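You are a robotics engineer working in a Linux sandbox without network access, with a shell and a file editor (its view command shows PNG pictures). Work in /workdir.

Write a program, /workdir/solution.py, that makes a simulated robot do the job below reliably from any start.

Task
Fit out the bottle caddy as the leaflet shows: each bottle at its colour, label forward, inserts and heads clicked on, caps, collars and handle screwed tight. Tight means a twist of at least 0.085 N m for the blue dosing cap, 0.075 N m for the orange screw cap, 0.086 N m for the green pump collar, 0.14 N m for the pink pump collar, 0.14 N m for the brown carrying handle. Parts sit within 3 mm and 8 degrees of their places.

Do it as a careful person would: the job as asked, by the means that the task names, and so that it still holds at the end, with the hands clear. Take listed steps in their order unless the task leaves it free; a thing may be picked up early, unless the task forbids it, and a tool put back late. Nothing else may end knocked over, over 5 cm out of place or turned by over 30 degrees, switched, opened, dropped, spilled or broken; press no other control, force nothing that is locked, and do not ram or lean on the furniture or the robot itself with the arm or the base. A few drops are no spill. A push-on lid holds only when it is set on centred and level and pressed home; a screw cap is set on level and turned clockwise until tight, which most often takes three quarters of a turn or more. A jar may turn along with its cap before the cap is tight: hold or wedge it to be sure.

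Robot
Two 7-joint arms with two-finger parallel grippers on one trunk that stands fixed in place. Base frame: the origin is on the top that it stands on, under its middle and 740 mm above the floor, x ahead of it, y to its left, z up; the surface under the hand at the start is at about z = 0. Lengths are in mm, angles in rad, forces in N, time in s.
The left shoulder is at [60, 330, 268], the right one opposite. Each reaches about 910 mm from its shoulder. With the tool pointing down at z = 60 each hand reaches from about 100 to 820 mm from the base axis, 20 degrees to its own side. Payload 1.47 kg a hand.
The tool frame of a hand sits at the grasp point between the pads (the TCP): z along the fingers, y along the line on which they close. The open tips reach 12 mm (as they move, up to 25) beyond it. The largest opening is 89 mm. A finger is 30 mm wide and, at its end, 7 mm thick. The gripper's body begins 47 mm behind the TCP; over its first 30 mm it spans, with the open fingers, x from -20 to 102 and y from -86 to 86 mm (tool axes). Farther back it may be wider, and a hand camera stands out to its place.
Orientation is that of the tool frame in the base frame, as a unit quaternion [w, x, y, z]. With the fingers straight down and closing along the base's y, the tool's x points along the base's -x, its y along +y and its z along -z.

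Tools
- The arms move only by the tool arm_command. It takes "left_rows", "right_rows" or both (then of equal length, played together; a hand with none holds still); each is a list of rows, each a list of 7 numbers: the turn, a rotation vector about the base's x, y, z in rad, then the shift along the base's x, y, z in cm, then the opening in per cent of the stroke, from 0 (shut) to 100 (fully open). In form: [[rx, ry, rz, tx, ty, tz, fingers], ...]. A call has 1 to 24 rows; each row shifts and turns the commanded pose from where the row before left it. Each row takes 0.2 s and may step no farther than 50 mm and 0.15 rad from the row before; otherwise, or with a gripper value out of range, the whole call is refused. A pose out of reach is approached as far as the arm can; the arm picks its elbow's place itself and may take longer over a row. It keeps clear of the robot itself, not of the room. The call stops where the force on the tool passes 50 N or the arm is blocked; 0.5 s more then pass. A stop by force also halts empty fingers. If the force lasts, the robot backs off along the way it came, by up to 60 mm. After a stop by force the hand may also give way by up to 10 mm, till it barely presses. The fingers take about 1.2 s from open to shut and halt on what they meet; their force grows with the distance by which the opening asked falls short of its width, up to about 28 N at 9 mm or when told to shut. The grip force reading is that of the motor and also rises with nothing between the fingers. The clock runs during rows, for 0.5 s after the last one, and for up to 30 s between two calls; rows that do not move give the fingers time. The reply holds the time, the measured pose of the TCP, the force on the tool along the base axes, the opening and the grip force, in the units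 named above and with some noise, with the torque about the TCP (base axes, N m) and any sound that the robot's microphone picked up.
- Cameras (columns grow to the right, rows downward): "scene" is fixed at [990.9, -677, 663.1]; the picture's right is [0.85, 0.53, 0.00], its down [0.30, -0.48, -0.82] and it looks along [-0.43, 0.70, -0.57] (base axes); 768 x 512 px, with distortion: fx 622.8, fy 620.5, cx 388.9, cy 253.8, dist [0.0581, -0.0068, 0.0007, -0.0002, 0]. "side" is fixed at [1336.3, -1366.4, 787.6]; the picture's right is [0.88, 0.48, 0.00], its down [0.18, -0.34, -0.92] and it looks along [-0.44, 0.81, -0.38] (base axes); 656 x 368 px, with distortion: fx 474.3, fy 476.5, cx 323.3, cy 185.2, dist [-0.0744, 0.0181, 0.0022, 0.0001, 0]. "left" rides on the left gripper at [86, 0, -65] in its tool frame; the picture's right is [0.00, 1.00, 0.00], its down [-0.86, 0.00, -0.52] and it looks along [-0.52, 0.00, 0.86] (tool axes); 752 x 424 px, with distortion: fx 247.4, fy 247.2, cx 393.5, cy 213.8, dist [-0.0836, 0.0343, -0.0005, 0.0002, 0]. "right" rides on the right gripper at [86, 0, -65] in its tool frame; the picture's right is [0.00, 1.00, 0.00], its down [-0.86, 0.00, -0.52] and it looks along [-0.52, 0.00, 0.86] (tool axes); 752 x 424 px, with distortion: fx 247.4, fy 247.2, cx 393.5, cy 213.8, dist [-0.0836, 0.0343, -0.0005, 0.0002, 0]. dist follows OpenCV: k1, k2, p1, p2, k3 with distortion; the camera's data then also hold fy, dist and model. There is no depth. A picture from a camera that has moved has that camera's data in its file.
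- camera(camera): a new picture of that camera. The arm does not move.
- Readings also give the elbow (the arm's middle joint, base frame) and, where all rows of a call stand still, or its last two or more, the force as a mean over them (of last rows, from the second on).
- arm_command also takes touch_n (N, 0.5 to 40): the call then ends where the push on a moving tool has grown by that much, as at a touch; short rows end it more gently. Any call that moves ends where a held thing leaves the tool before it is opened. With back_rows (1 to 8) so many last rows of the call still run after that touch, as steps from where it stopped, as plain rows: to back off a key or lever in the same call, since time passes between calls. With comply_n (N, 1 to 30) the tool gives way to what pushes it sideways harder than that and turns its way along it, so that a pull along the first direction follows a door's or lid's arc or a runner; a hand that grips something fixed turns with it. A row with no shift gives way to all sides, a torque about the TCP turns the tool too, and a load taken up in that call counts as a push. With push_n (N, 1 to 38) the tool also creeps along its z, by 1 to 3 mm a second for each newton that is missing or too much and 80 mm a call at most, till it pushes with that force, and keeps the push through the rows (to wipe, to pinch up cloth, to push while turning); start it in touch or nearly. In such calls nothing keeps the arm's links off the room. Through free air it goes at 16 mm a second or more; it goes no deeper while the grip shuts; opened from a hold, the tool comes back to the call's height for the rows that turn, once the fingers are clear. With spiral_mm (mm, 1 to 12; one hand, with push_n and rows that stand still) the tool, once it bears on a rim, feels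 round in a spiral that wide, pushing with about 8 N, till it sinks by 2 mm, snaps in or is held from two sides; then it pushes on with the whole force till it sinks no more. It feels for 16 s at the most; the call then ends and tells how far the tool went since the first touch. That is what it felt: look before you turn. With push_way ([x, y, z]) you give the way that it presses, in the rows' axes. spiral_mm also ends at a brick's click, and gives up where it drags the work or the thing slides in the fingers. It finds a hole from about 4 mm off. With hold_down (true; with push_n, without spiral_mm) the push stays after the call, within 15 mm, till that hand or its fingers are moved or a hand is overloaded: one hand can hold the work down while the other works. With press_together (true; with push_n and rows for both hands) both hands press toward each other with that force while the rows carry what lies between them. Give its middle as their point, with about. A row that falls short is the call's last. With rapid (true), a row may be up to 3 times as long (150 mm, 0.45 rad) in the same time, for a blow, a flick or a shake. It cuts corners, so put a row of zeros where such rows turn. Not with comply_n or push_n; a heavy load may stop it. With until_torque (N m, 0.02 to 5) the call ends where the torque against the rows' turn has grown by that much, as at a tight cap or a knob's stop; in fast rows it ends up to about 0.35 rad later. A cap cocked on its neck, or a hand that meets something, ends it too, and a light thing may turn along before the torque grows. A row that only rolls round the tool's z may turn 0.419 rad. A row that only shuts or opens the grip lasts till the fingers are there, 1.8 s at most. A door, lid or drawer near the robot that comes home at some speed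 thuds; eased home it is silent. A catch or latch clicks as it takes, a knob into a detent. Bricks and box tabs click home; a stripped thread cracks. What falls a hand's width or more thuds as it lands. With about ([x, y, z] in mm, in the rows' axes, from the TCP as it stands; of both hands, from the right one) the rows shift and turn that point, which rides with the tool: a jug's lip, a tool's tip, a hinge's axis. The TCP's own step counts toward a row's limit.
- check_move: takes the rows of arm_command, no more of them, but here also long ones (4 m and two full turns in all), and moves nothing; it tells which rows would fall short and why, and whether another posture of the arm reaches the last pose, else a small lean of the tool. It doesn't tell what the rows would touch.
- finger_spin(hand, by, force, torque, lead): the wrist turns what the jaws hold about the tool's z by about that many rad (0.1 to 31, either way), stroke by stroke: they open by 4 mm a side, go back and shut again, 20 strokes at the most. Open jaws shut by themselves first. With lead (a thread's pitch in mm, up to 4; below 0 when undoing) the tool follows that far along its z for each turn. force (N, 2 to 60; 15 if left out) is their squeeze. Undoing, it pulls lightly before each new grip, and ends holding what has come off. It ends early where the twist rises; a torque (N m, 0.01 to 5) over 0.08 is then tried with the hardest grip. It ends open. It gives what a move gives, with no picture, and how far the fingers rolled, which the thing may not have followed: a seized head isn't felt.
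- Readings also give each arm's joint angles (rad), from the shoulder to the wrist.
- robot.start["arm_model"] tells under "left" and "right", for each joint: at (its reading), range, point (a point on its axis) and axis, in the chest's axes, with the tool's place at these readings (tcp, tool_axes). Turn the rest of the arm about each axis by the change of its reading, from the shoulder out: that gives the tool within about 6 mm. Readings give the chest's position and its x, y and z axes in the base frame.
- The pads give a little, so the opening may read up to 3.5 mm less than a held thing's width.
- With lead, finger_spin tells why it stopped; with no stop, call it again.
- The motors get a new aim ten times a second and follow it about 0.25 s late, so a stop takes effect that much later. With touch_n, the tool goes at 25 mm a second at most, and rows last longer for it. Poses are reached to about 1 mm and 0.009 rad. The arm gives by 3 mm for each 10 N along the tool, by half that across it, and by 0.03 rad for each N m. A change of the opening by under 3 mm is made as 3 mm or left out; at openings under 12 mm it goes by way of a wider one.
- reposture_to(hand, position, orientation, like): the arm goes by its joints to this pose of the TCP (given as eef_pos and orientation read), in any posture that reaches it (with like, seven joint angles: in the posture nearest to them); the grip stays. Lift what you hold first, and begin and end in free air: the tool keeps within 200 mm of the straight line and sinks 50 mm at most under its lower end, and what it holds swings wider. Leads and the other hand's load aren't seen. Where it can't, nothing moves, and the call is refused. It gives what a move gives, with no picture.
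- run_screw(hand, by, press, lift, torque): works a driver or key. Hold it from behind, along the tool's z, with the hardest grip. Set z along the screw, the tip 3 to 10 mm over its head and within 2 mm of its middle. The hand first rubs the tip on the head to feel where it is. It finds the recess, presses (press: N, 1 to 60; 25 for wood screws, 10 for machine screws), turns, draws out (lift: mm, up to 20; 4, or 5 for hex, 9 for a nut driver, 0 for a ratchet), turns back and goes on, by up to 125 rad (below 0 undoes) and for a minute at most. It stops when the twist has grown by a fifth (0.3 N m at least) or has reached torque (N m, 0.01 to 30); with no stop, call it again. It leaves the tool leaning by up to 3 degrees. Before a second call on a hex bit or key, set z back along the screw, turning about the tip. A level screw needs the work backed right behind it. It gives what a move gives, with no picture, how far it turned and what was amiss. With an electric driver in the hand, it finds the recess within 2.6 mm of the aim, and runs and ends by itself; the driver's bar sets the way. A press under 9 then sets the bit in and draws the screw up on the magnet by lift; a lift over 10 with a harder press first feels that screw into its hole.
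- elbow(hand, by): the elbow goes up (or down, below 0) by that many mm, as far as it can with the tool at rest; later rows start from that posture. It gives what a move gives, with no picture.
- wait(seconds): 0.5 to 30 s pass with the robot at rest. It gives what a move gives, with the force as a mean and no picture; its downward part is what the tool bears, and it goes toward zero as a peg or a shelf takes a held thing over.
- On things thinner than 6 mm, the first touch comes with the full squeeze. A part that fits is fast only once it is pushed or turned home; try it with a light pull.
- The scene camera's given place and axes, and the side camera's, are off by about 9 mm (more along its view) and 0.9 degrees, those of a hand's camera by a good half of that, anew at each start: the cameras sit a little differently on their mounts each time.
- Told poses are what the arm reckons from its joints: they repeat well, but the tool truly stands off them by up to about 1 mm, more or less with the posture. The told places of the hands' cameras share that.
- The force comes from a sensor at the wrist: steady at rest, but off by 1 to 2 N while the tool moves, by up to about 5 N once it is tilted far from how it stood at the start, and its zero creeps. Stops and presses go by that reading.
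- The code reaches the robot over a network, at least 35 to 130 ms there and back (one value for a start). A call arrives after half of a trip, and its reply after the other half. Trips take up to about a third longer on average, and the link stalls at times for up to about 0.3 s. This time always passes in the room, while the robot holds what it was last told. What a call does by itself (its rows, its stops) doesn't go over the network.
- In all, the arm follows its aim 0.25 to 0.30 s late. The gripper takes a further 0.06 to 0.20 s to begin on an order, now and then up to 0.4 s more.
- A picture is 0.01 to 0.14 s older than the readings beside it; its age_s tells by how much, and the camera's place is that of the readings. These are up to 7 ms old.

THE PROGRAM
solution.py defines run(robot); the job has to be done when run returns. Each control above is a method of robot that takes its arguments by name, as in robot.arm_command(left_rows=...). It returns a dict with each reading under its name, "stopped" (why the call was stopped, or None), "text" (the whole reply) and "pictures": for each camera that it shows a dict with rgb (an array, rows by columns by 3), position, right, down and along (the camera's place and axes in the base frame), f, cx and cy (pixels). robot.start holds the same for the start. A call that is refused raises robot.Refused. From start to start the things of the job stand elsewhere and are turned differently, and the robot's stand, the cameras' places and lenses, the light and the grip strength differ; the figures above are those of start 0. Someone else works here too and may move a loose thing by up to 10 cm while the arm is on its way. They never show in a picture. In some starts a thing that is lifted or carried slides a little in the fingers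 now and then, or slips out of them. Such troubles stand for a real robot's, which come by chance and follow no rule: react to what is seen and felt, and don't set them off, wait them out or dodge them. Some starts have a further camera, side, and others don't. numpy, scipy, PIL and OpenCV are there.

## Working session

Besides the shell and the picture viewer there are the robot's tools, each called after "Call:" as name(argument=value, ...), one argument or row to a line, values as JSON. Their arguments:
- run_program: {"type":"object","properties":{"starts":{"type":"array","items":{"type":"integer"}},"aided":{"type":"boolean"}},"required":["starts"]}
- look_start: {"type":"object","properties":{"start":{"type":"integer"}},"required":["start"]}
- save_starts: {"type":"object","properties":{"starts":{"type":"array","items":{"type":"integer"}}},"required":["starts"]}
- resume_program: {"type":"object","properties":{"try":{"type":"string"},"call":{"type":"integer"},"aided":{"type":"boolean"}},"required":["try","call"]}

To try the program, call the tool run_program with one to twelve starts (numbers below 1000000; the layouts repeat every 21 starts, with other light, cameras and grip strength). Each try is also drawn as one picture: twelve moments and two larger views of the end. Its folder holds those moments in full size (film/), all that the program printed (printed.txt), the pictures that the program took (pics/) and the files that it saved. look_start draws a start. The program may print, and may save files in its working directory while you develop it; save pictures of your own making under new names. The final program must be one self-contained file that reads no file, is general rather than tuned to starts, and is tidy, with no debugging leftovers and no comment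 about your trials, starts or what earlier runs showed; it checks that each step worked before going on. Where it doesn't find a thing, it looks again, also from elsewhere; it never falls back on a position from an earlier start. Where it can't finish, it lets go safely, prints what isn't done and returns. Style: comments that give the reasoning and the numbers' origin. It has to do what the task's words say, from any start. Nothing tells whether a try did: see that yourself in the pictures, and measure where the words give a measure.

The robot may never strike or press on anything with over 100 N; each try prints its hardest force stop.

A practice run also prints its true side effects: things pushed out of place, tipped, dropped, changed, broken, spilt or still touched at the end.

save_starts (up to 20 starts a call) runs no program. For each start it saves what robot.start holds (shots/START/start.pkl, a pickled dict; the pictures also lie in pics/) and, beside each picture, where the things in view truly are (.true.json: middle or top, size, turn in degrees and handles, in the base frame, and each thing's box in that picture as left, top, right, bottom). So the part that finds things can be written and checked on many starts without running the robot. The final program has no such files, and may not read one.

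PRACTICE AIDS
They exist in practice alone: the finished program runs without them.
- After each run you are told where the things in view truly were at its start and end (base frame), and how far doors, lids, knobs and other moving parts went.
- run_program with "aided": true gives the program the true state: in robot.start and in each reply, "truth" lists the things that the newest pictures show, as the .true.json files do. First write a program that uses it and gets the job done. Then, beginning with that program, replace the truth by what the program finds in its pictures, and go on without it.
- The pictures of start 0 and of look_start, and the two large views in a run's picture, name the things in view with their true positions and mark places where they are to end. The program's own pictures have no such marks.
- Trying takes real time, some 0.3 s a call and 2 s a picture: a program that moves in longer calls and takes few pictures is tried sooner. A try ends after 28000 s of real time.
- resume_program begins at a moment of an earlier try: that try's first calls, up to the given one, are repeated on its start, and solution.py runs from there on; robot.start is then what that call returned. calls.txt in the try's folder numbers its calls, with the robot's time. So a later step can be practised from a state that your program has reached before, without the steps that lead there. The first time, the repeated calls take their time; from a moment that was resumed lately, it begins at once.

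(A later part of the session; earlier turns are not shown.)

```bash
cd /workdir; cat dev/src/30_arm.py
```

```text
# ---------------------------------------------------------------------------------------------
# Arms
# ---------------------------------------------------------------------------------------------

STROKE = 88.7            # the opening that reads at 100 per cent
EMPTY = 1.2              # less reads only with nothing in the fingers; the thinnest thing, a dip tube, reads 3
ROW_MM, ROW_RAD = 45.0, 0.14    # just under what a row may step
# Lowest and highest joint angles used. Joint 1: below 0.2 the shoulder's housing swings forward
# to where the leaflet stands. Joint 4: short of a stretched arm. Joint 6: short of the straight
# wrist, where it would flip. Joint 7 ends at 3.05, and there the arm would swing its elbow instead.
SAFE_JOINTS = np.array([[0.2, -1.3, -2.9, 0.4, -2.4, 0.0, -2.9],
                        [2.8, 1.2, 2.9, 3.1, 2.4, 2.8, 2.9]])
# The table stands in a corner: the arm would meet the back wall with its elbow at x = -120, the
# left wall (y = 630) with it at y = 510, and the shelf on the right 60 mm farther out than that.
ELBOW_LOW, ELBOW_HIGH, WALL = np.array([-95, -530]), np.array([1000, 470]), 600.0
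PARKING = np.array([410, 450, 280])     # where the left hand waits, beyond the board's end; the right one opposite
SPARE = 0.15             # what plans keep off those bounds, which leaves room for corrections
LEAST_ROOM = 4.0         # the least clearance between the gripper and other things
CRUISE = 205.0           # a height of the TCP at which the tips pass over the standing handle
# The camera's told place and axes (right, down, along) in the tool frame.
NOMINAL_MOUNT = Pose(np.column_stack([Y, unit([-0.856, 0, -0.517]), unit([-0.517, 0, 0.856])]),
                     [86.3, 0, -65.0])
BALL = Rotation.random(400, random_state=0).apply(Z)      # points all over a ball of radius 1


def tip_reach(opening):
    """How far the tips stand beyond the TCP: they swing on 55 mm links, from 12 to 25 mm."""
    return math.sqrt(55.0 ** 2 - (opening / 2 - 8.9) ** 2) - 30.0


class Link:
    """Passes calls to the robot and keeps the newest readings."""

    def __init__(self, robot):
        self.robot = robot
        self.readings = dict(robot.start)

    def call(self, name, **arguments):
        try:
            reply = getattr(self.robot, name)(**arguments)
        except self.robot.Refused as refusal:
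            raise Refusal(f"{name} was refused: {refusal}") from refusal
        self.readings.update(reply)
        return reply


class Kinematics:
    """One arm's joints as told in arm_model, to judge reach and to place the wrist."""

    def __init__(self, start, name):
        model = start["arm_model"][name]
        chest = Pose(np.array(start["chest axes"]).T, start["chest position"])
        self.at = np.array(model["at"])
        self.points = chest(model["point"])
        self.axes = np.array(model["axis"]) @ chest.R.T
        self.axes /= np.linalg.norm(self.axes, axis=1, keepdims=True)
        self.tool = chest @ Pose(turn(rotvec(np.array(model["tool_axes"]).T)), model["tcp"])

    def forward(self, joints):
        """The tool's pose, and each joint's point and axis."""
        turns = turn(self.axes * (joints - self.at)[:, None])
        chain, points, axes = Pose(), [], []
        for point, axis, R in zip(self.points, self.axes, turns):
            points.append(chain.R @ point + chain.p)
            axes.append(chain.R @ axis)
            chain = chain @ Pose(R, point - R @ point)
        return chain @ self.tool, np.array(points), np.array(axes)

    def margin(self, joints, elbow=None):
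        """How far the arm is from its nearest bound; 100 mm of the elbow count as a radian."""
        elbow = (self.forward(joints)[1][3] if elbow is None else elbow)[:2]
        return np.r_[joints - SAFE_JOINTS[0], SAFE_JOINTS[1] - joints,
                     (elbow - ELBOW_LOW) / 100, (ELBOW_HIGH - elbow) / 100].min()

    def solve(self, goal, joints, spare=0.0, free=np.ones(7)):
        """The joints that reach the goal with the least travel, which is how the arm itself
        chooses. None unless they stay within their safe ranges with that much to spare."""
        joints = np.array(joints, float)
        for _ in range(20):
            tool, points, axes = self.forward(joints)
            error = np.r_[(goal.p - tool.p) / 300, rotvec(goal.R @ tool.R.T)]
            if norm(error) < 4e-3:
                return joints if self.margin(joints, points[3]) > spare else None
            jacobian = np.vstack([np.cross(axes, tool.p - points).T / 300, axes.T]) * free
            step = jacobian.T @ np.linalg.solve(jacobian @ jacobian.T + 1e-4 * np.eye(6), error)
            joints += step * min(1.0, 0.4 / max(np.abs(step).max(), 1e-9))
        return None

    def trace(self, poses, joints, spare=0.0):
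        """The joints along a path, as far as it can be followed safely and without a joint whirling."""
        track, spare = [joints], min(spare, self.margin(joints) - 0.02)
        for pose in poses:
            joints = self.solve(pose, track[-1], spare)
            if joints is None or np.abs(joints - track[-1]).max() > 0.45:
                break
            track.append(joints)
        return track[1:]


class Hand:
    """One arm with its gripper and camera."""

    def __init__(self, link, name):
        self.link, self.name = link, name
        self.side = 1 if name == "left" else -1
        self.arm = Kinematics(link.robot.start, name)
        self.shoulder = self.arm.points[0]
        self.mount = NOMINAL_MOUNT     # until it is calibrated
        self.balance = np.ones(3)      # the camera's white balance
        self.offset = Pose()           # pose by the camera's data less pose as read
        self.asked = STROKE            # opening last asked for
        self.load, self.hold = None, None    # the part in the fingers, and its pose in the tool frame if known
        self.load_seen = None          # its shape as the camera saw it right after gripping
        self.load_width = 0.0          # the opening that read then
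        self.span = 0.0                # what the fingers must open to, to pass the part
        self.parking, self.parked = Pose(pointing_down(0), PARKING * [1, self.side, 1]), False
        self.note_offset(link.robot.start["pictures"][name])
        self.aim = self.pose           # the commanded pose, which rows go on from

    # Readings

    def reading(self, what):
        return np.array(self.link.readings[f"{self.name}_{what}"], float)

    @property
    def read_pose(self):
        w, x, y, z = self.reading("orientation")
        return Pose(Rotation.from_quat([x, y, z, w]).as_matrix(), self.reading("eef_pos"))

    @property
    def pose(self):
        read = self.read_pose
        return Pose(self.offset.R @ read.R, read.p + self.offset.p)

    @property
    def opening(self):
        return float(self.reading("opening"))

    @property
    def force(self):
        return self.reading("force")

    @property
    def joints(self):
        return self.reading("joint angles")

    @property
    def twist(self):
        """The torque with which something resists a clockwise turn, seen from above."""
        return float(self.reading("torque")[2])

    def note_offset(self, picture):
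        """Readings and camera data differ by a steady half millimetre; the camera's frame is used."""
        axes = np.column_stack([picture["right"], picture["down"], picture["along"]])
        tool = Pose(turn(rotvec(axes)), picture["position"]) @ NOMINAL_MOUNT.inverse()
        read = self.read_pose
        self.offset = Pose(tool.R @ read.R.T, tool.p - read.p)
        return tool

    def look(self):
        self.rest(1)     # a picture may be 0.14 s old, and the arm comes to rest late
        picture = self.link.call("camera", camera=self.name)["pictures"][self.name]
        return View(picture, self, self.note_offset(picture))

    # Paths

    def roll(self, pose):
        """The camera's side, measured from straight away from the shoulder: about joint 7's angle."""
        upright = swing(pose.axis, -Z) @ pose.R
        return wrap(heading(upright[:, 0]) - heading(pose.p - self.shoulder))

    def line(self, start, goal, step=ROW_MM, start_roll=None):
        """Poses from start to goal, rolling the way that stays within the wrist's range."""
        first = self.roll(start)
        if start_roll is not None:
            first = start_roll + wrap(first - start_roll)
        last = self.roll(goal)
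        if abs(wrap(last - first)) < 0.3:
            last = first + wrap(last - first)
        leans = [rotvec(swing(-Z, pose.axis)) for pose in (start, goal)]
        count = max(1, math.ceil(norm(goal.p - start.p) / step),
                    math.ceil(angle_between(start.R[:, 0], goal.R[:, 0]) / ROW_RAD))
        while True:
            poses = []
            for share in np.arange(1, count + 1) / count:
                p = start.p + share * (goal.p - start.p)
                side = first + share * (last - first) + heading(p - self.shoulder)
                poses.append(Pose(turn(leans[0] + share * (leans[1] - leans[0])) @ pointing_down(side), p))
            worst = max(norm(rotvec(b.R @ a.R.T)) for a, b in zip([start] + poses, poses))
            if worst <= ROW_RAD + 1e-6:
                return poses
            count = max(count + 1, math.ceil(count * worst / ROW_RAD))

    def path(self, goals, step=ROW_MM):
        poses, roll = [self.aim], self.side * self.joints[6]
        for goal in goals:
            poses += self.line(poses[-1], goal, step, roll)
            roll = self.roll(goal)
        return poses[1:]

    def postures(self, pose, spare=SPARE, rise=0.0):
        """Elbow-up joint angles for a pose from which the tool can go up by that much, for a few
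        turns of the shoulder, the least twisted first."""
        inward = -self.side * heading(pose.p - self.shoulder)
        upward = [pose.shifted(Z * z) for z in np.linspace(0, rise, 2 + int(rise / 40))[1:]]
        for first in max(inward, 0.6) + np.array([0, 0.3, -0.2, 0.6, 0.9]):
            seed = [first, 0.1, inward - first, 1.8, 0.0, 1.1, self.side * self.roll(pose)]
            joints = self.arm.solve(pose, seed, spare, free=np.arange(7) > 0)
            if joints is not None and len(self.arm.trace(upward, joints, spare)) == len(upward):
                yield joints

    def spares_other_arm(self, pose):
        """Whether fingers and wrist (250 mm up the tool) keep off the other shoulder and the waiting hand."""
        return all(norm(flat(point - other * [1, -1, 1])) > gap for point in (pose.p, pose(-250 * Z))
                   for other, gap in ((self.shoulder, 140), (self.parking.p, 170)))

    def reaches(self, pose, terrain, rise=0.0):
        """Whether the arm can be at the pose, with the forearm (55 mm in radius) clear, and go up
        from there by that much. Failing takes long, so it is remembered for all poses close by."""
        key = (self.name, *np.rint(pose.p / 20), *np.rint(pose.R.ravel() * 10), round(rise / 40))
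        if key not in terrain.unreachable and norm(pose.p - self.shoulder) < 910 and self.spares_other_arm(pose):
            for joints in self.postures(pose, SPARE, rise):
                points = self.arm.forward(joints)[1]
                forearm = np.linspace(points[3], points[5], 8)[:, None] + 55 * np.array([X, -X, Y, -Y, -Z])
                if terrain.rise(forearm.reshape(-1, 3), 10) < 0:
                    return True
        terrain.unreachable.add(key)
        return False

    def cleared(self, pose, terrain):
        """The pose drawn off the wall, and raised until hand and load are 20 mm clear of everything."""
        pose = pose.shifted(Y * min(0.0, WALL - pose(self.cloud())[:, 1].max()))
        return pose.shifted(Z * max(0.0, terrain.rise(pose(self.cloud()), 20)))

    def vantage(self, pose, terrain):
        """The pose, raised clear of the things and, if need be, drawn toward the middle of the
        arm's range (450 mm from the shoulder); or None."""
        radial = flat(pose.p - self.shoulder)
        for shift in range(0, 200, 30):
            drawn = self.cleared(pose.shifted(unit(radial) * math.copysign(shift, 450 - norm(radial))), terrain)
            if self.reaches(drawn, terrain, 100):
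                return drawn
        return None

    def effort(self, pose):
        """Ranks poses: it is easiest with the wrist (250 mm up the tool) 430 mm from the shoulder,
        rolled to the middle of its range, and not straightened by fingers that point outward."""
        reach = flat(pose(-250 * Z) - self.shoulder)
        return (((norm(reach) - 430) / 110) ** 2 + (self.roll(pose) / 1.8) ** 2
                + 10 * max(0.0, unit(reach) @ pose.axis) ** 2)

    def cloud(self):
        """Points all over the gripper and its load, in the tool frame. A load that has slipped may
        stand out by its whole length in any direction."""
        points = gripper_points(round(max(self.asked, self.opening)))
        if self.load is None:
            return points
        if self.hold is None:
            return np.vstack([points, BALL * self.load.shape.height + Z * 15])
        return np.vstack([points, self.hold(self.load.shape.points)])

    def route(self, goal, terrain):
        """Poses from above the tool to above the goal: one arch, 20 mm clear of all that is known.
        A load is kept that low so that it cannot fall far; an empty hand passes over everything."""
        poses = [self.aim, *self.path([goal], 30)]
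        radial = [flat(pose.p - self.shoulder) for pose in poses]      # it swings round the shoulder
        poses = [self.cleared(pose.shifted(unit(way) * radius - way), terrain) for pose, way, radius in
                 zip(poses, radial, np.linspace(norm(radial[0]), norm(radial[-1]), len(poses)))]
        heights = np.array([pose.p[2] for pose in poses])
        if self.load is None and norm(flat(goal.p - self.aim.p)) > 150:
            heights[2:-2] = np.maximum(heights[2:-2], CRUISE)
        heights[1:-1] = ndimage.maximum_filter1d(heights, 3)[1:-1]     # the arm cuts corners by a row
        heights = np.minimum(np.maximum.accumulate(heights), np.maximum.accumulate(heights[::-1])[::-1])
        return [pose.at_height(height) for pose, height in zip(poses, heights)]

    # Motion

    def play(self, poses, **options):
        """Runs through the poses, one a row. Tells whether a touch or twist that was asked for in
        the options has ended the run; anything else that ends it is trouble."""
        self.parked = False
        for first in range(0, len(poses), 24):
            # The robot rounds each row's shift to 0.1 mm, so the remainders are carried over.
            batch = [Pose(pose.R, self.aim.p + np.round(pose.p - self.aim.p, 1)) for pose in poses[first:first + 24]]
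            rows = [[*rotvec(b.R @ a.R.T), *((b.p - a.p) / 10), min(100.0, self.asked / STROKE * 100)]
                    for a, b in zip([self.aim] + batch, batch)]
            reply = self.link.call("arm_command", **options,
                                   **{f"{self.name}_rows": [[float(v) for v in row] for row in rows]})
            problem = reply["stopped"] or ("out of reach" if "out of reach" in reply["text"] else None)
            self.aim = self.pose if problem else batch[-1]
            self.check_load(reply)
            if problem and not (options and "asked" in problem):
                raise Trouble(f"the {self.name} arm stopped: {problem}")
            if problem:
                return True
        return False

    def check_load(self, reply):
        """A load that lets the fingers close further has slipped: out of them, or to some other place in them."""
        if self.hold is not None and (self.opening < max(EMPTY, self.load_width - 5)
                                      or "left the tool" in str(reply["stopped"])):
            self.hold = None
            raise Trouble(f"the {self.load.name} has slipped")

    def move(self, *goals, step=ROW_MM):
        """A move through free air."""
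        self.play(self.path(goals, step))
        # The tool sticks within half a millimetre of its aim, either way, so averaging the
        # readings finds the aim again after a stop has left it uncertain.
        pose, goal = self.pose, self.aim
        short = norm(pose.p - goal.p) > 4 or norm(rotvec(pose.R @ goal.R.T)) > 0.04
        share = 1.0 if short else 0.25
        self.aim = goal.turned(share * rotvec(pose.R @ goal.R.T)).shifted(share * (pose.p - goal.p))
        if short:
            raise Trouble(f"the {self.name} arm fell short of its aim")

    def feel(self, goal, force, step):
        """Goes toward the goal until the push has grown by that force, and tells whether it has.
        The arm stops a row late, and each millimetre more presses with 2 N."""
        return self.play(self.path([goal], step), touch_n=force)

    def approach(self, goal):
        """A move among things, which ends if anything is met."""
        if self.feel(goal, 6, 15):
            raise Trouble(f"the {self.name} hand has met something on its way")

    def rest(self, rows=3):
        self.play([self.aim] * rows)

    def grip(self, opening):
        self.asked = float(np.clip(opening, 0.0, STROKE))
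        self.play([self.aim])

    def reposture(self, pose, joints):
        """Goes to the pose by the joints, in the posture nearest to these."""
        told = Pose(self.offset.R.T @ pose.R, pose.p - self.offset.p)
        x, y, z, w = Rotation.from_matrix(told.R).as_quat().tolist()
        reply = self.link.call("reposture_to", hand=self.name, position=told.p.tolist(),
                               orientation=[w, x, y, z], like=joints.tolist())
        self.aim = self.pose
        self.check_load(reply)
        if reply["stopped"]:
            raise Trouble(f"the {self.name} arm stopped: {reply['stopped']}")

    def can_follow(self, *goals, spare=-PI, twist=PI):
        """Whether rows can take the arm safely through the goals, and leave it with that much to
        spare and its upper arm twisted by no more than that."""
        poses = self.path(goals)
        track = self.arm.trace(poses, self.joints)
        return len(track) == len(poses) and self.arm.margin(track[-1]) > spare and abs(track[-1][2]) < twist

    def travel(self, goal, terrain, *onward):
        """Up, over and down to the goal, or to as near above it as is clear. If it can, the arm arrives
        untwisted, within its bounds, and so that it can go on as told and then 100 mm up again."""
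        route = self.route(goal, terrain)
        if route[0].p[2] > self.aim.p[2] + 1:
            self.move(route[0], step=20)
        for attempt in range(10):
            last = [*route, *onward][-1]
            rise = np.clip(CRUISE - last.p[2], 0, 100 * (attempt < 3))
            if self.can_follow(*route[1:], *onward, last.shifted(rise * Z),
                               spare=0 if attempt < 5 else -PI, twist=PI if attempt else 1.5):
                return self.move(*route[1:])
            with contextlib.suppress(Refusal):
                self.swing_to(route, onward, terrain, list(self.postures(last, 0.03, rise)), attempt)
            route = self.route(goal, terrain)
        raise Trouble(f"the {self.name} arm has no safe posture for a move")

    def swing_to(self, route, onward, terrain, postures, skip):
        """Left to itself the elbow drifts, and on this route a joint would leave its safe range. So
        the arm goes by its joints, from as far along as need be and high enough to be clear, to where
        it will end in one of the postures. It does not land exactly: skip passes over those tried."""
        least = min(-0.05, self.arm.margin(self.joints) - 0.02)
        for lift in (20, 60, 100, 150):
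            raised = [pose.shifted(lift * Z) for pose in route]
            way_in = self.path(raised)
            way_out = [pose for a, b in itertools.pairwise([*onward[::-1], route[-1], raised[-1]])
                       for pose in self.line(a, b)]
            ahead = self.arm.trace(way_in, self.joints, least)
            tracks = [self.arm.trace(way_out, joints) for joints in postures]
            tracks = sorted((track for track in tracks if len(track) == len(way_out)),
                            key=lambda track: -min(0.2, *map(self.arm.margin, track)))
            starts = range(math.ceil(lift / ROW_MM) - 1, len(ahead), 3) if tracks else ()
            for k in reversed(starts) if skip % 3 == 2 else starts:       # a long swing may be refused
                joints = tracks[skip % len(tracks)][-1]
                between = np.linspace(ahead[k], joints, 25)
                if all(self.arm.margin(state) > least and norm(self.cleared(tool, terrain).p - tool.p) < 5
                       for state in between for tool in self.arm.forward(state)[:1]):
                    self.move(*way_in[:k + 1])
                    return self.reposture(raised[-1], joints)

    def line_up(self, goal, point):
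        """Comes down to the goal until a point of the tool is within 0.3 mm of its place there,
        sideways. The joints stick, so a correction only takes as part of a longer move."""
        for _ in range(4):
            self.play(self.path([goal.shifted(3 * Z)], 10) + [goal.shifted(z * Z) for z in (3, 2, 1, 0)])
            error = flat(self.pose(point) - goal(point))
            if norm(error) < 0.3:
                break
            self.aim = self.aim.shifted(0.7 * error)

    def rolling(self, about, step, lead, terrain):
        """Up to a call's rows that turn the tool about an upright line and follow a thread's lead,
        as far as the wrist and the things around allow."""
        poses, joints = [], self.joints
        for angle in step * np.arange(1, 25):
            pose = self.aim.turned(Z * angle, about).shifted(Z * lead * angle / (2 * PI))
            joints = self.arm.solve(pose, joints)
            if (joints is None or self.side * joints[6] * np.sign(step) > SAFE_JOINTS[1, 6] - SPARE
                    or terrain.clearance(pose(self.cloud())) < LEAST_ROOM):
                break
            poses.append(pose)
        return poses
```

```bash
cd /workdir; cat dev/src/60_task.py
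```

```text
# ---------------------------------------------------------------------------------------------
# The job
# ---------------------------------------------------------------------------------------------

STEPS = ("bottle", "insert", "cap", "pump", "collar", "head", "handle")     # the leaflet's order
ATTEMPTS = 8
SURVEY_HEIGHT = 230.0


class Job:
    """One arm works at a time; the other waits at its side of the table."""

    def __init__(self, robot):
        link = Link(robot)
        self.hands = [Hand(link, "right"), Hand(link, "left")]
        self.world = World()
        self.seatbound = None     # the part last gripped in a way that suits its seat
        self.surveys = 0          # how often the whole table has been looked at

    def holder(self):
        return next((hand for hand in self.hands if hand.load is not None), None)

    def held(self):
        return [hand.load for hand in self.hands]

    def park(self, hand):
        if not hand.parked:
            hand.travel(hand.parking, self.world.terrain())
            hand.parked = True

    def use(self, hand):
        for other in self.hands:
            if other is not hand:
                self.park(other)
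        return hand

    def nearest_hand(self, point):
        return self.use(min(self.hands, key=lambda hand: norm(point - hand.shoulder) - 150 * (not hand.parked)))

    def unfold(self):
        """An arm may start in a posture that is unfit for this table, so it is parked by its joints."""
        for hand in self.hands:
            hand.move(hand.aim.at_height(max(hand.aim.p[2], 280)))
            if not hand.can_follow(hand.parking):
                hand.reposture(hand.parking, next(hand.postures(hand.parking)))
            self.park(hand)

    # Finding

    def survey(self):
        """Pictures of the whole table, from two stations for each hand; each time from somewhere else."""
        views, aside = [], 50 * toward(2.4 * self.surveys) * (self.surveys > 0)
        self.surveys += 1
        for hand in self.hands:
            self.use(hand)
            if hand.load is None:
                hand.grip(STROKE)
            for y in (125, 370):
                views += look_round(hand, self.world.terrain(), aside + [490, hand.side * y, SURVEY_HEIGHT], 40)
        return views

    def review(self, point):
        """Looks round a place where something may have changed, and then everywhere if a part is lost."""
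        world = self.world
        centre = np.array([*np.clip(point[:2], [380, -430], [600, 430]), SURVEY_HEIGHT])
        views = look_round(self.nearest_hand(centre), world.terrain(), centre, 40)
        box = np.clip(centre + [[-220, -220, -1e3], [220, 220, 1e3]], *SEARCHED)
        world.review(views, box, self.held())
        if world.lost(self.held()):
            world.review(views + self.survey(), SEARCHED, self.held())

    def examine(self, part):
        """Looks at a part from four sides, close by, and finds its attitude anew."""
        world, middle = self.world, part.middle
        views = look_round(self.nearest_hand(middle), world.terrain(), middle + 40 * Z, 0)
        box = middle + np.outer([-1, 1], [1, 1, 1]) * (part.shape.radius + 40)
        world.search([part], Evidence(views, *np.maximum(box, SEARCHED[0])), views)
        if part.pose is None:
            raise Trouble(f"the {part.name} is not where it was")

    # Fitting

    def shift(self, part, tilt):
        """Sets the part on a free spot at that tilt, if there is a way to."""
        plan = plan_setting_down(self.hands, self.world, part, tilt)
        if plan is not None:
            self.seatbound = None
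            pick(self.world, part, plan._replace(hand=self.use(plan.hand)))
            set_down(plan.hand, self.world, plan.end)
        return plan is not None

    def free_up(self, part):
        """Stands the part up, or else moves it or the nearest thing in the way to more room.
        What is upside down is laid on its side first."""
        def as_it_is(thing):
            return thing.pose.tilt if 0.7 <= thing.pose.tilt < 2.3 else PI / 2 * (thing.pose.tilt > 2)

        tries = [(part, 0.0)] if part.kind != "pump" and part.pose.tilt < 2.3 else []
        gaps = {other: other.distance(part.pose(part.shape.corners)).min() for other in self.world.loose()}
        tries += [(other, as_it_is(other)) for other in sorted(gaps, key=gaps.get)
                  if gaps[other] < 60 and (other.kind != "pump" or other.pose.tilt > 0.7)]
        for other, tilt in tries:
            if self.shift(other, tilt):
                return self.examine(other)
        raise Trouble(f"no way was found to grip the {part.name}")

    def install(self, part):
        """Takes the part from wherever it is, or goes on with it in the hand, until it is home."""
        world, hand, entered = self.world, self.holder(), False
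        if hand is None:
            if part.pose is None:
                raise Trouble(f"the {part.name} was not found")
            if part.pose.tilt > 0.14 or part.has_front:
                self.examine(part)
            for _ in range(4):
                if plan := plan_fitting(self.hands, world, part):
                    break
                self.free_up(part)
            else:
                raise Trouble(f"the {part.name} did not come to rest where it can be gripped")
            hand, entered, self.seatbound = self.use(plan.hand), world.has_entered(part), part
            pick(world, part, plan)
        if entered:
            straighten(hand)
        else:
            place(self.use(hand), world)
        fasten(hand, world)

    def put_aside(self, hand):
        """Lowers the load over a free spot until it touches, however it is held, and lets go."""
        terrain, part, hand.hold = self.world.terrain(), hand.load, None
        lowest = hand.aim(gripper_points(round(hand.span)))[:, 2].min()
        tool = hand.aim.shifted(Z * (BOARD_TOP + 2 - lowest) - flat(hand.aim.p))
        end = best_end(self.use(hand), terrain, on_places(tool, free_places(terrain, 20)), hand.span + 10, part.lift)
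        if end is None:
            raise Trouble(f"there is no room to set the {part.name} down")
        hand.travel(end, terrain, end)
        hand.move(end.at_height(hand.aim.p[2]))
        hand.feel(end, 3, 2)
        part.last_place, hand.load = hand.pose.p, None
        let_go(hand)

    def release(self):
        """After trouble: notes a lost load, and takes the fingers off what they were working on."""
        for hand in self.hands:
            if hand.load is not None:
                hand.load.last_place = hand.pose.p
                if hand.opening < EMPTY:
                    hand.load = hand.hold = None
            if hand.load is None and hand.asked == 0:
                let_go(hand)

    def recover(self, part, attempt):
        self.release()
        hand = self.holder()
        if hand is not None and (hand.load is not self.seatbound or hand.hold is None
                                 or (attempt % 2 and part.kind != "pump")):
            self.put_aside(hand)
        places = [other.last_place for other in (*self.world.lost(self.held()), part) if other.last_place is not None]
        self.review(places[0] if places else self.world.caddy.pose.p)

    def do(self, part):
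        self.world.confirmed = []
        for attempt in range(ATTEMPTS):
            try:
                if attempt:
                    self.recover(part, attempt - 1)
                return self.install(part)
            except Trouble as trouble:
                print(f"{part.name}: {trouble}")
        raise Trouble(f"the {part.name} could not be fitted")

    def work(self):
        world = self.world
        self.unfold()
        world.read_survey(self.survey())
        for kind in STEPS:
            while todo := [part for part in world.parts.values() if part.kind == kind and part not in world.fitted]:
                # What stands upright goes first, which leaves more room for the rest.
                self.do(min(todo, key=lambda part: PI if part.pose is None else round(part.pose.tilt, 0)))

    def finish(self):
        """Lets go of what is still held and takes the hands out of the way."""
        for action in (self.release, lambda: self.holder() and self.put_aside(self.holder()),
                       *(functools.partial(self.park, hand) for hand in self.hands)):
            try:
                action()
            except Trouble as trouble:
                print(trouble)
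        undone = [name for name, part in self.world.parts.items() if part not in self.world.fitted]
        print(f"Not done: {', '.join(undone)}." if undone else "The caddy is fitted out.")


def run(robot):
    job = Job(robot)
    try:
        job.work()
    except Trouble as trouble:
        print(f"Giving up: {trouble}.")
    finally:
        job.finish()
```

```bash
cd /workdir; cat dev/src/50_skills.py
```

```text
# ---------------------------------------------------------------------------------------------
# Handling
# ---------------------------------------------------------------------------------------------

# Where a part is tried when it catches on its seat's rim: a lattice of 0.9 mm, the nearest first.
# The cameras judge the way along the tool's x less well, so the search spreads faster that way.
PECKS = sorted((0.9 * np.array([i + j / 2, j * 0.866, 0]) for i in range(-6, 7) for j in range(-6, 7)),
               key=lambda offset: math.hypot(offset[0], 1.4 * offset[1]))[:40]
HARDEST_PUSH = 40.0      # push fits take up to 35 N, and the arm stops at 50


def camera_side(tool):
    return unit(flat(tool.R[:, 0]))


def look_from(hand, terrain, poses):
    """Pictures from the poses, or from as near to them as the hand can get."""
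    views = []
    for pose in poses:
        if pose := hand.vantage(pose, terrain):
            hand.travel(pose, terrain)
            views.append(hand.look())
    return views


def look_over_tool(hand, terrain, tool):
    """A picture from as close above a pose of the tool as is clear, on the way down to it."""
    hand.travel(tool, terrain, tool)
    return hand.look()


def camera_above(tool):
    """The pose drawn back so that its camera looks straight down on the place; an error in height
    then does not move what it sees."""
    return tool.shifted(-70 * camera_side(tool))


def look_round(hand, terrain, centre, offset):
    """Pictures from four sides, starting with the side that the wrist is nearer to."""
    sides = heading(centre - hand.shoulder) + np.array([2.4, 0.8, -0.8, -2.4]) * math.copysign(1, hand.roll(hand.aim))
    return look_from(hand, terrain, [Pose(pointing_down(side), centre + offset * toward(side)) for side in sides])


def follow_load(hand, world, view, gain=0.15):
    """Notes whether the load has slid out along the fingers, or else shifted or turned between the
    pads. A single view is unsure of distances, so only a change that gains so much agreement counts."""
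    load, part, others = view.load, hand.load, world.things()
    load.shape, slides = hand.load_seen, []
    for slide in range(13):
        load.pose = view.tool @ hand.hold.shifted(slide * Z)
        slides.append((agreement(load, [view], others), load.pose))
    before, load.pose = max(slides[:1] + [pair for pair in slides if pair[0] > slides[0][0] + gain],
                            key=lambda pair: pair[0])
    hand.hold = view.tool.inverse() @ load.pose
    after = fit(load, [view], others, [1.5, 0.5, 3, 0.03, 0.1, 0.1 if part.has_front else 0.002],
                axes=pointing_down(heading(view.tool.R[:, 0])),
                pivot=Z * np.clip(hand.hold.inverse()(Z * 15)[2], 0, part.shape.height))
    if after > before + gain:
        hand.hold = view.tool.inverse() @ load.pose
    load.pose = view.tool @ hand.hold


def as_seen(thing, view, others):
    """The thing's shape with just the edges that the view shows, and just where it shows them."""
    edges = Edges(view, thing, others, 1.5)
    shown = (edges.clarity > 0.4) & (np.abs(edges.offset) < 1.5)
    return thing.shape.with_edges(np.column_stack([edges.local[:, :14], edges.offset])[shown])


def pick(world, part, plan):
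    """Looks at the part closely, grips it and notes how it sits in the fingers."""
    hand, grip, terrain = plan.hand, plan.grip, world.terrain()
    hand.asked, hand.span = min(STROKE, plan.opening), grip.span
    tool = part.pose @ grip.tool
    part.tried.append(tool)
    upright = Pose(pointing_down(heading(tool.R[:, 0])), part.middle)
    wide = look_from(hand, terrain, [upright.at_height(CRUISE)])
    for other in world.loose():
        if other not in world.confirmed and other.seems_gone(wide, world.things(other)):
            raise other.lose()
    views = [*look_from(hand, terrain, [camera_above(upright)]), look_over_tool(hand, terrain, tool @ BACK_OFF)]
    world.refit(part, views)
    hand.move(Pose((part.pose @ grip.tool).R, [*(part.pose @ grip.tool @ BACK_OFF).p[:2], hand.aim.p[2]]))
    hand.approach(part.pose @ grip.tool @ BACK_OFF)
    hand.approach(part.pose @ grip.tool)
    views.append(hand.look())
    if part.colour_share(views[-1:], world.things(part)) < 0.4:     # less than elsewhere: the hand shades it
        raise part.lose()
    world.refit(part, views)
    if norm((part.pose @ grip.tool).p - hand.pose.p) > 1.5:
        hand.approach(part.pose @ grip.tool)
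    hand.grip(0)
    give = 16 if part.kind == "pump" else 7      # the pads give by 3.5 mm, and a pump by 13 mm
    if not max(EMPTY, grip.least_width - give) < hand.opening < grip.width + 3:
        raise Trouble(f"the fingers closed to {hand.opening:.0f} mm on the {part.name}")
    # The pads centre the part between them; what is off along them, and about them, stays.
    error = hand.pose.inverse() @ part.pose @ grip.tool
    hand.hold = Pose(turn(rotvec(error.R) * Y), error.p * [1, 0, 1]) @ grip.tool.inverse()
    hand.load, hand.load_seen, hand.load_width, part.pose = part, part.shape, hand.opening, None
    follow_load(hand, world, view := hand.look(), 0.2)
    hand.load_seen = as_seen(view.load, view, world.things())


def unload(hand):
    """From now on the part counts as standing where the hand has brought it."""
    part = hand.load
    part.pose = hand.pose @ hand.hold
    part.last_place, hand.load, hand.hold = part.middle, None, None


def let_go(hand):
    """Takes the push off what is held, opens, and backs away along the tool's axis."""
    hand.play([hand.pose])
    hand.grip(max(hand.opening, hand.span) + 10)
    hand.move(hand.aim @ BACK_OFF, step=10)


def set_down(hand, world, end):
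    """Lowers the load until it, or the fingers, touch the board, and lets go."""
    part, terrain, planned = hand.load, world.terrain(), end @ hand.hold
    hand.travel(end, terrain, end)
    follow_load(hand, world, hand.look())
    end = planned @ hand.hold.inverse()
    end = end.shifted(-Z * min(0.0, terrain.floor_gap(end(hand.cloud()))))
    hand.move(end.at_height(max(end.p[2] + 10, hand.aim.p[2])))
    hand.approach(end.shifted(7 * Z))
    hand.feel(end.shifted(-3 * Z), 2, 0.7)
    unload(hand)
    let_go(hand)
    if part.pose.tilt < 0.75:
        part.pose = Pose(swing(part.pose.axis, Z) @ part.pose.R, [*part.pose.p[:2], BOARD_TOP])


def thread_in(hand, tool):
    """Feels a pump's dip tube down through the neck until the tool is at the pose. The camera can
    hardly tell if it leans its way, and 3 degrees put its end 5 mm off."""
    for aside in (0, -3, 3, -6, 6, -9, 9):
        goal = tool.shifted(aside * camera_side(tool))
        hand.move(goal.at_height(hand.aim.p[2]))
        if not hand.feel(goal, 2, 1.5):
            return
        hand.move(hand.aim.shifted(6 * Z))
    raise Trouble("the dip tube does not enter the neck")


def place(hand, world):
    """Brings the load onto its seat. Parts have under a millimetre of play and catch on flat rims,
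    so it is lowered lightly, and where it catches it is lifted and tried a little to one side."""
    part, sizes, terrain = hand.load, hand.load.sizes, world.terrain()
    end = best_end(hand, world.terrain(*world.stack(part)), on_seat(part, world.seat(part), hand.hold),
                   hand.span + 10, part.lift - 30)
    if end is None:
        raise Trouble(f"the {part.name} cannot be brought to its seat as it is held")
    spin = heading((world.seat(part).inverse() @ end @ hand.hold).R[:, 0])

    def tool(height):
        return world.seat(part).spun(spin).shifted(Z * (height - sizes.home)) @ hand.hold.inverse()

    def look_again(view):
        follow_load(hand, world, view)
        world.refit_seat(part, [*views, view])

    def height():
        return (hand.pose @ hand.hold).p[2] - BOARD_TOP

    def fingers_on_neck():
        """A pitched grip on a pump is planned so that the pump has entered by then."""
        return (part.kind == "pump"
                and hand.pose(gripper_points(round(hand.opening)))[:, 2].min() < BOARD_TOP + NECK_TOP + 1)

    views = look_from(hand, terrain, [camera_above(end)] if angle_between(end.axis, -Z) < 0.3 else [])
    look_again(last := look_over_tool(hand, terrain, end))
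    views.append(last)
    hand.move(tool(max(height(), sizes.rim + 8)))
    if part.kind == "pump":
        thread_in(hand, tool(sizes.rim + 8))
    hand.approach(tool(sizes.rim + 8))
    for count, peck in enumerate(PECKS):
        if count % 8 == 0:
            hand.move(tool(sizes.rim + 6))
            look_again(hand.look())
        offset = pointing_down(heading(end.R[:, 0])) @ peck
        hand.line_up(tool(sizes.rim + 2.5).shifted(offset), hand.hold(part.entry))
        bottom = tool(sizes.home - 3).shifted(offset)
        hand.feel(bottom, 2, 0.7)
        if part.kind == "head":
            # Its socket is tight from the mouth on, so only a push tells. The pads slide at 24 N.
            first = height()
            part.clicked = press(hand, 18)
            if part.clicked or height() < first - 2:
                return
        elif fingers_on_neck():
            return
        elif height() < sizes.entered:
            if height() > sizes.home + 2 and part.kind in ("bottle", "pump"):
                hand.feel(bottom, 3, 0.7)       # it may only have rubbed on the way
            return
        hand.move(hand.aim.shifted(3 * Z))
    raise Trouble(f"the {part.name} does not enter its seat")


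def straighten(hand):
    """Sets a part upright that has been gripped anew on its seat, about the point where it meets it."""
    pose = hand.pose @ hand.hold
    lean = rotvec(swing(pose.axis, Z))
    hand.play([hand.aim.turned(share * lean, pose(hand.load.entry)) for share in np.linspace(0, 1, 13)[1:]])


def press(hand, most):
    """Pushes down, step by step, until a snap is heard or the push has reached the most; tells
    whether it snapped. Under a push the arm gives outward half as far as upward, which would cock
    the part, so the aim is drawn back by as much as the tool has moved or pushes sideways."""
    start, zero = hand.pose.p, hand.force
    outward = unit(flat(start - hand.shoulder))

    def snaps(poses):
        hand.play(poses)
        return "snap" in hand.link.readings["text"]

    snapped = False
    for _ in range(30):
        push = hand.force - zero
        if snapped or push[2] > most or start[2] - hand.pose.p[2] > 12:
            break
        drift = flat(hand.pose.p - start) - flat(push) / 3      # sideways the arm resists with 3 N a millimetre
        snapped = snaps([hand.aim.shifted(-1.5 * Z - 0.5 * outward - 0.6 * drift)])
    # A part that has jammed comes free when the push wanders a little.
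    snapped = snapped or snaps([hand.aim.shifted(radius * toward(k)) for k, radius in enumerate([1] + [2] * 12 + [0])])
    return snaps(hand.path([hand.pose], 3)) or snapped


def press_on_top(hand, world, part):
    """Presses a part home with the shut tips."""
    top = Pose(hand.aim.R, part.pose(Z * (part.shape.height + tip_reach(0))))
    hand.grip(0)
    hand.travel(top, world.terrain())
    hand.approach(top.shifted(4 * Z))
    hand.feel(top.shifted(-5 * Z), 2, 0.7)
    part.clicked = press(hand, HARDEST_PUSH)
    hand.move(hand.aim @ BACK_OFF, step=10)
    hand.grip(40)


def screw(hand, world, part):
    """Turns the part clockwise, stroke by stroke, until the twist stops the arm at 1.7 times what
    is asked for. Should the fingers slip before that, 1.3 times will do."""
    terrain = world.terrain(part, *world.stack(part))
    lead, most_turn = (1.25, 90) if part.kind == "handle" else (3.0, 30)     # threads' pitch, and twice their length
    goal, least = 1.7 * TIGHT[part.name], 1.3 * TIGHT[part.name]
    axis, zero, turned, snug = part.pose.p, hand.twist, 0.0, False
    while turned < most_turn:
        if hand.opening < hand.span - 5:
            raise Trouble(f"the fingers have lost the {part.name}")
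        # The twist builds up over the last half radian and the arm stops late, so that is done slowly.
        step = 0.025 if snug else ROW_RAD
        if poses := hand.rolling(axis, -step, lead, terrain):
            stopped = hand.play(poses, until_torque=max(0.03, goal - (hand.twist - zero)) if snug else 0.06)
            if snug and (stopped or (len(poses) == 24 and hand.twist - zero > least)):
                return
            turned += 0.5 if stopped else step * len(poses)
            snug = stopped or hand.twist - zero > 0.05
            continue
        level = hand.pose.p[2]
        hand.play([hand.aim.at_height(level)])
        hand.grip(hand.opening + 9)
        hand.move(Pose(pointing_down(heading(hand.aim.R[:, 0])), [*axis[:2], level]))
        while poses := hand.rolling(axis, ROW_RAD, 0, terrain):
            hand.play(poses)
        zero, turned = hand.twist, turned + 0.5
        hand.grip(0)
        hand.play([hand.aim.shifted(-Z)])      # 2 N keep it on its thread
    raise Trouble(f"the {part.name} does not come tight")


def square_bottle(hand, world, part):
    """Tightening wrings the bottle by up to 9 degrees in its pocket: turns it back by its cap.
    That takes 0.01 N m; at 0.04 the bottle has met its pocket, and more would undo the cap."""
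    bottle, back = world.stack(part)[0], 0.12
    for _ in range(3):
        met = hand.play([hand.aim.turned(Z * angle, part.pose.p) for angle in np.linspace(0, back, 9)[1:]],
                        until_torque=0.04)
        bottle.pose = bottle.pose.spun(-world.misfit(bottle)[3])
        world.refit_bottle(bottle, [hand.look()])
        back = -world.misfit(bottle)[3]
        if abs(back) < 0.04 or met:
            break


def look_over(hand, world, part):
    """Looks at a part on its seat from the tags' side, where labels and nozzles are, and returns
    how far it is from home."""
    terrain, seat = world.terrain(), world.seat(part)
    side = heading(seat.p - hand.shoulder)
    side += np.clip(wrap(heading(seat.R[:, 0]) - side), -2.4, 2.4)
    above = Pose(pointing_down(side), part.pose(Z * part.shape.height))
    views = look_from(hand, terrain, [above.shifted(60 * toward(side)), above, camera_above(above)])
    world.refit_seat(part, views)
    world.refit(part, views, standing=part.kind == "bottle")
    if part.find_front(views, world.things(part), trust=1.0):
        world.refit(part, views, standing=part.kind == "bottle")
    return world.misfit(part)


def fasten(hand, world):
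    """Brings the part that the hand holds on its seat home, lets go and checks it."""
    part = hand.load
    unload(hand)
    if part.has_front:
        hand.move(hand.aim.turned(-Z * world.misfit(part)[3], part.pose.p))
    if part.kind == "insert":
        part.clicked = press(hand, HARDEST_PUSH)
    elif part.name in TIGHT:
        screw(hand, world, part)
        part.pose = part.pose.at_height(world.seat(part).p[2])
        if part.kind != "handle":
            square_bottle(hand, world, part)
    let_go(hand)
    part.pose = world.seat(part).shifted(Z * 4 * (part.kind == "head" and not part.clicked))
    aside, above, lean, turned = look_over(hand, world, part)
    if part.kind == "head" and not part.clicked and world.has_entered(part) and lean < 0.17 and abs(turned) < 0.07:
        press_on_top(hand, world, part)
        part.pose = world.seat(part)
        aside, above, lean, turned = look_over(hand, world, part)
    if part.kind in ("insert", "head") and not part.clicked and above > 0.5:      # the microphone may miss it
        raise Trouble(f"the {part.name} did not click")
    # The task allows 3 mm and 8 degrees.
    if aside > 3 or above > 2.5 or lean > 0.12 or abs(turned) > 0.07 + 0.04 * (part.kind == "bottle"):
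        raise Trouble(f"the {part.name} is not home")
    world.fitted.append(part)
```

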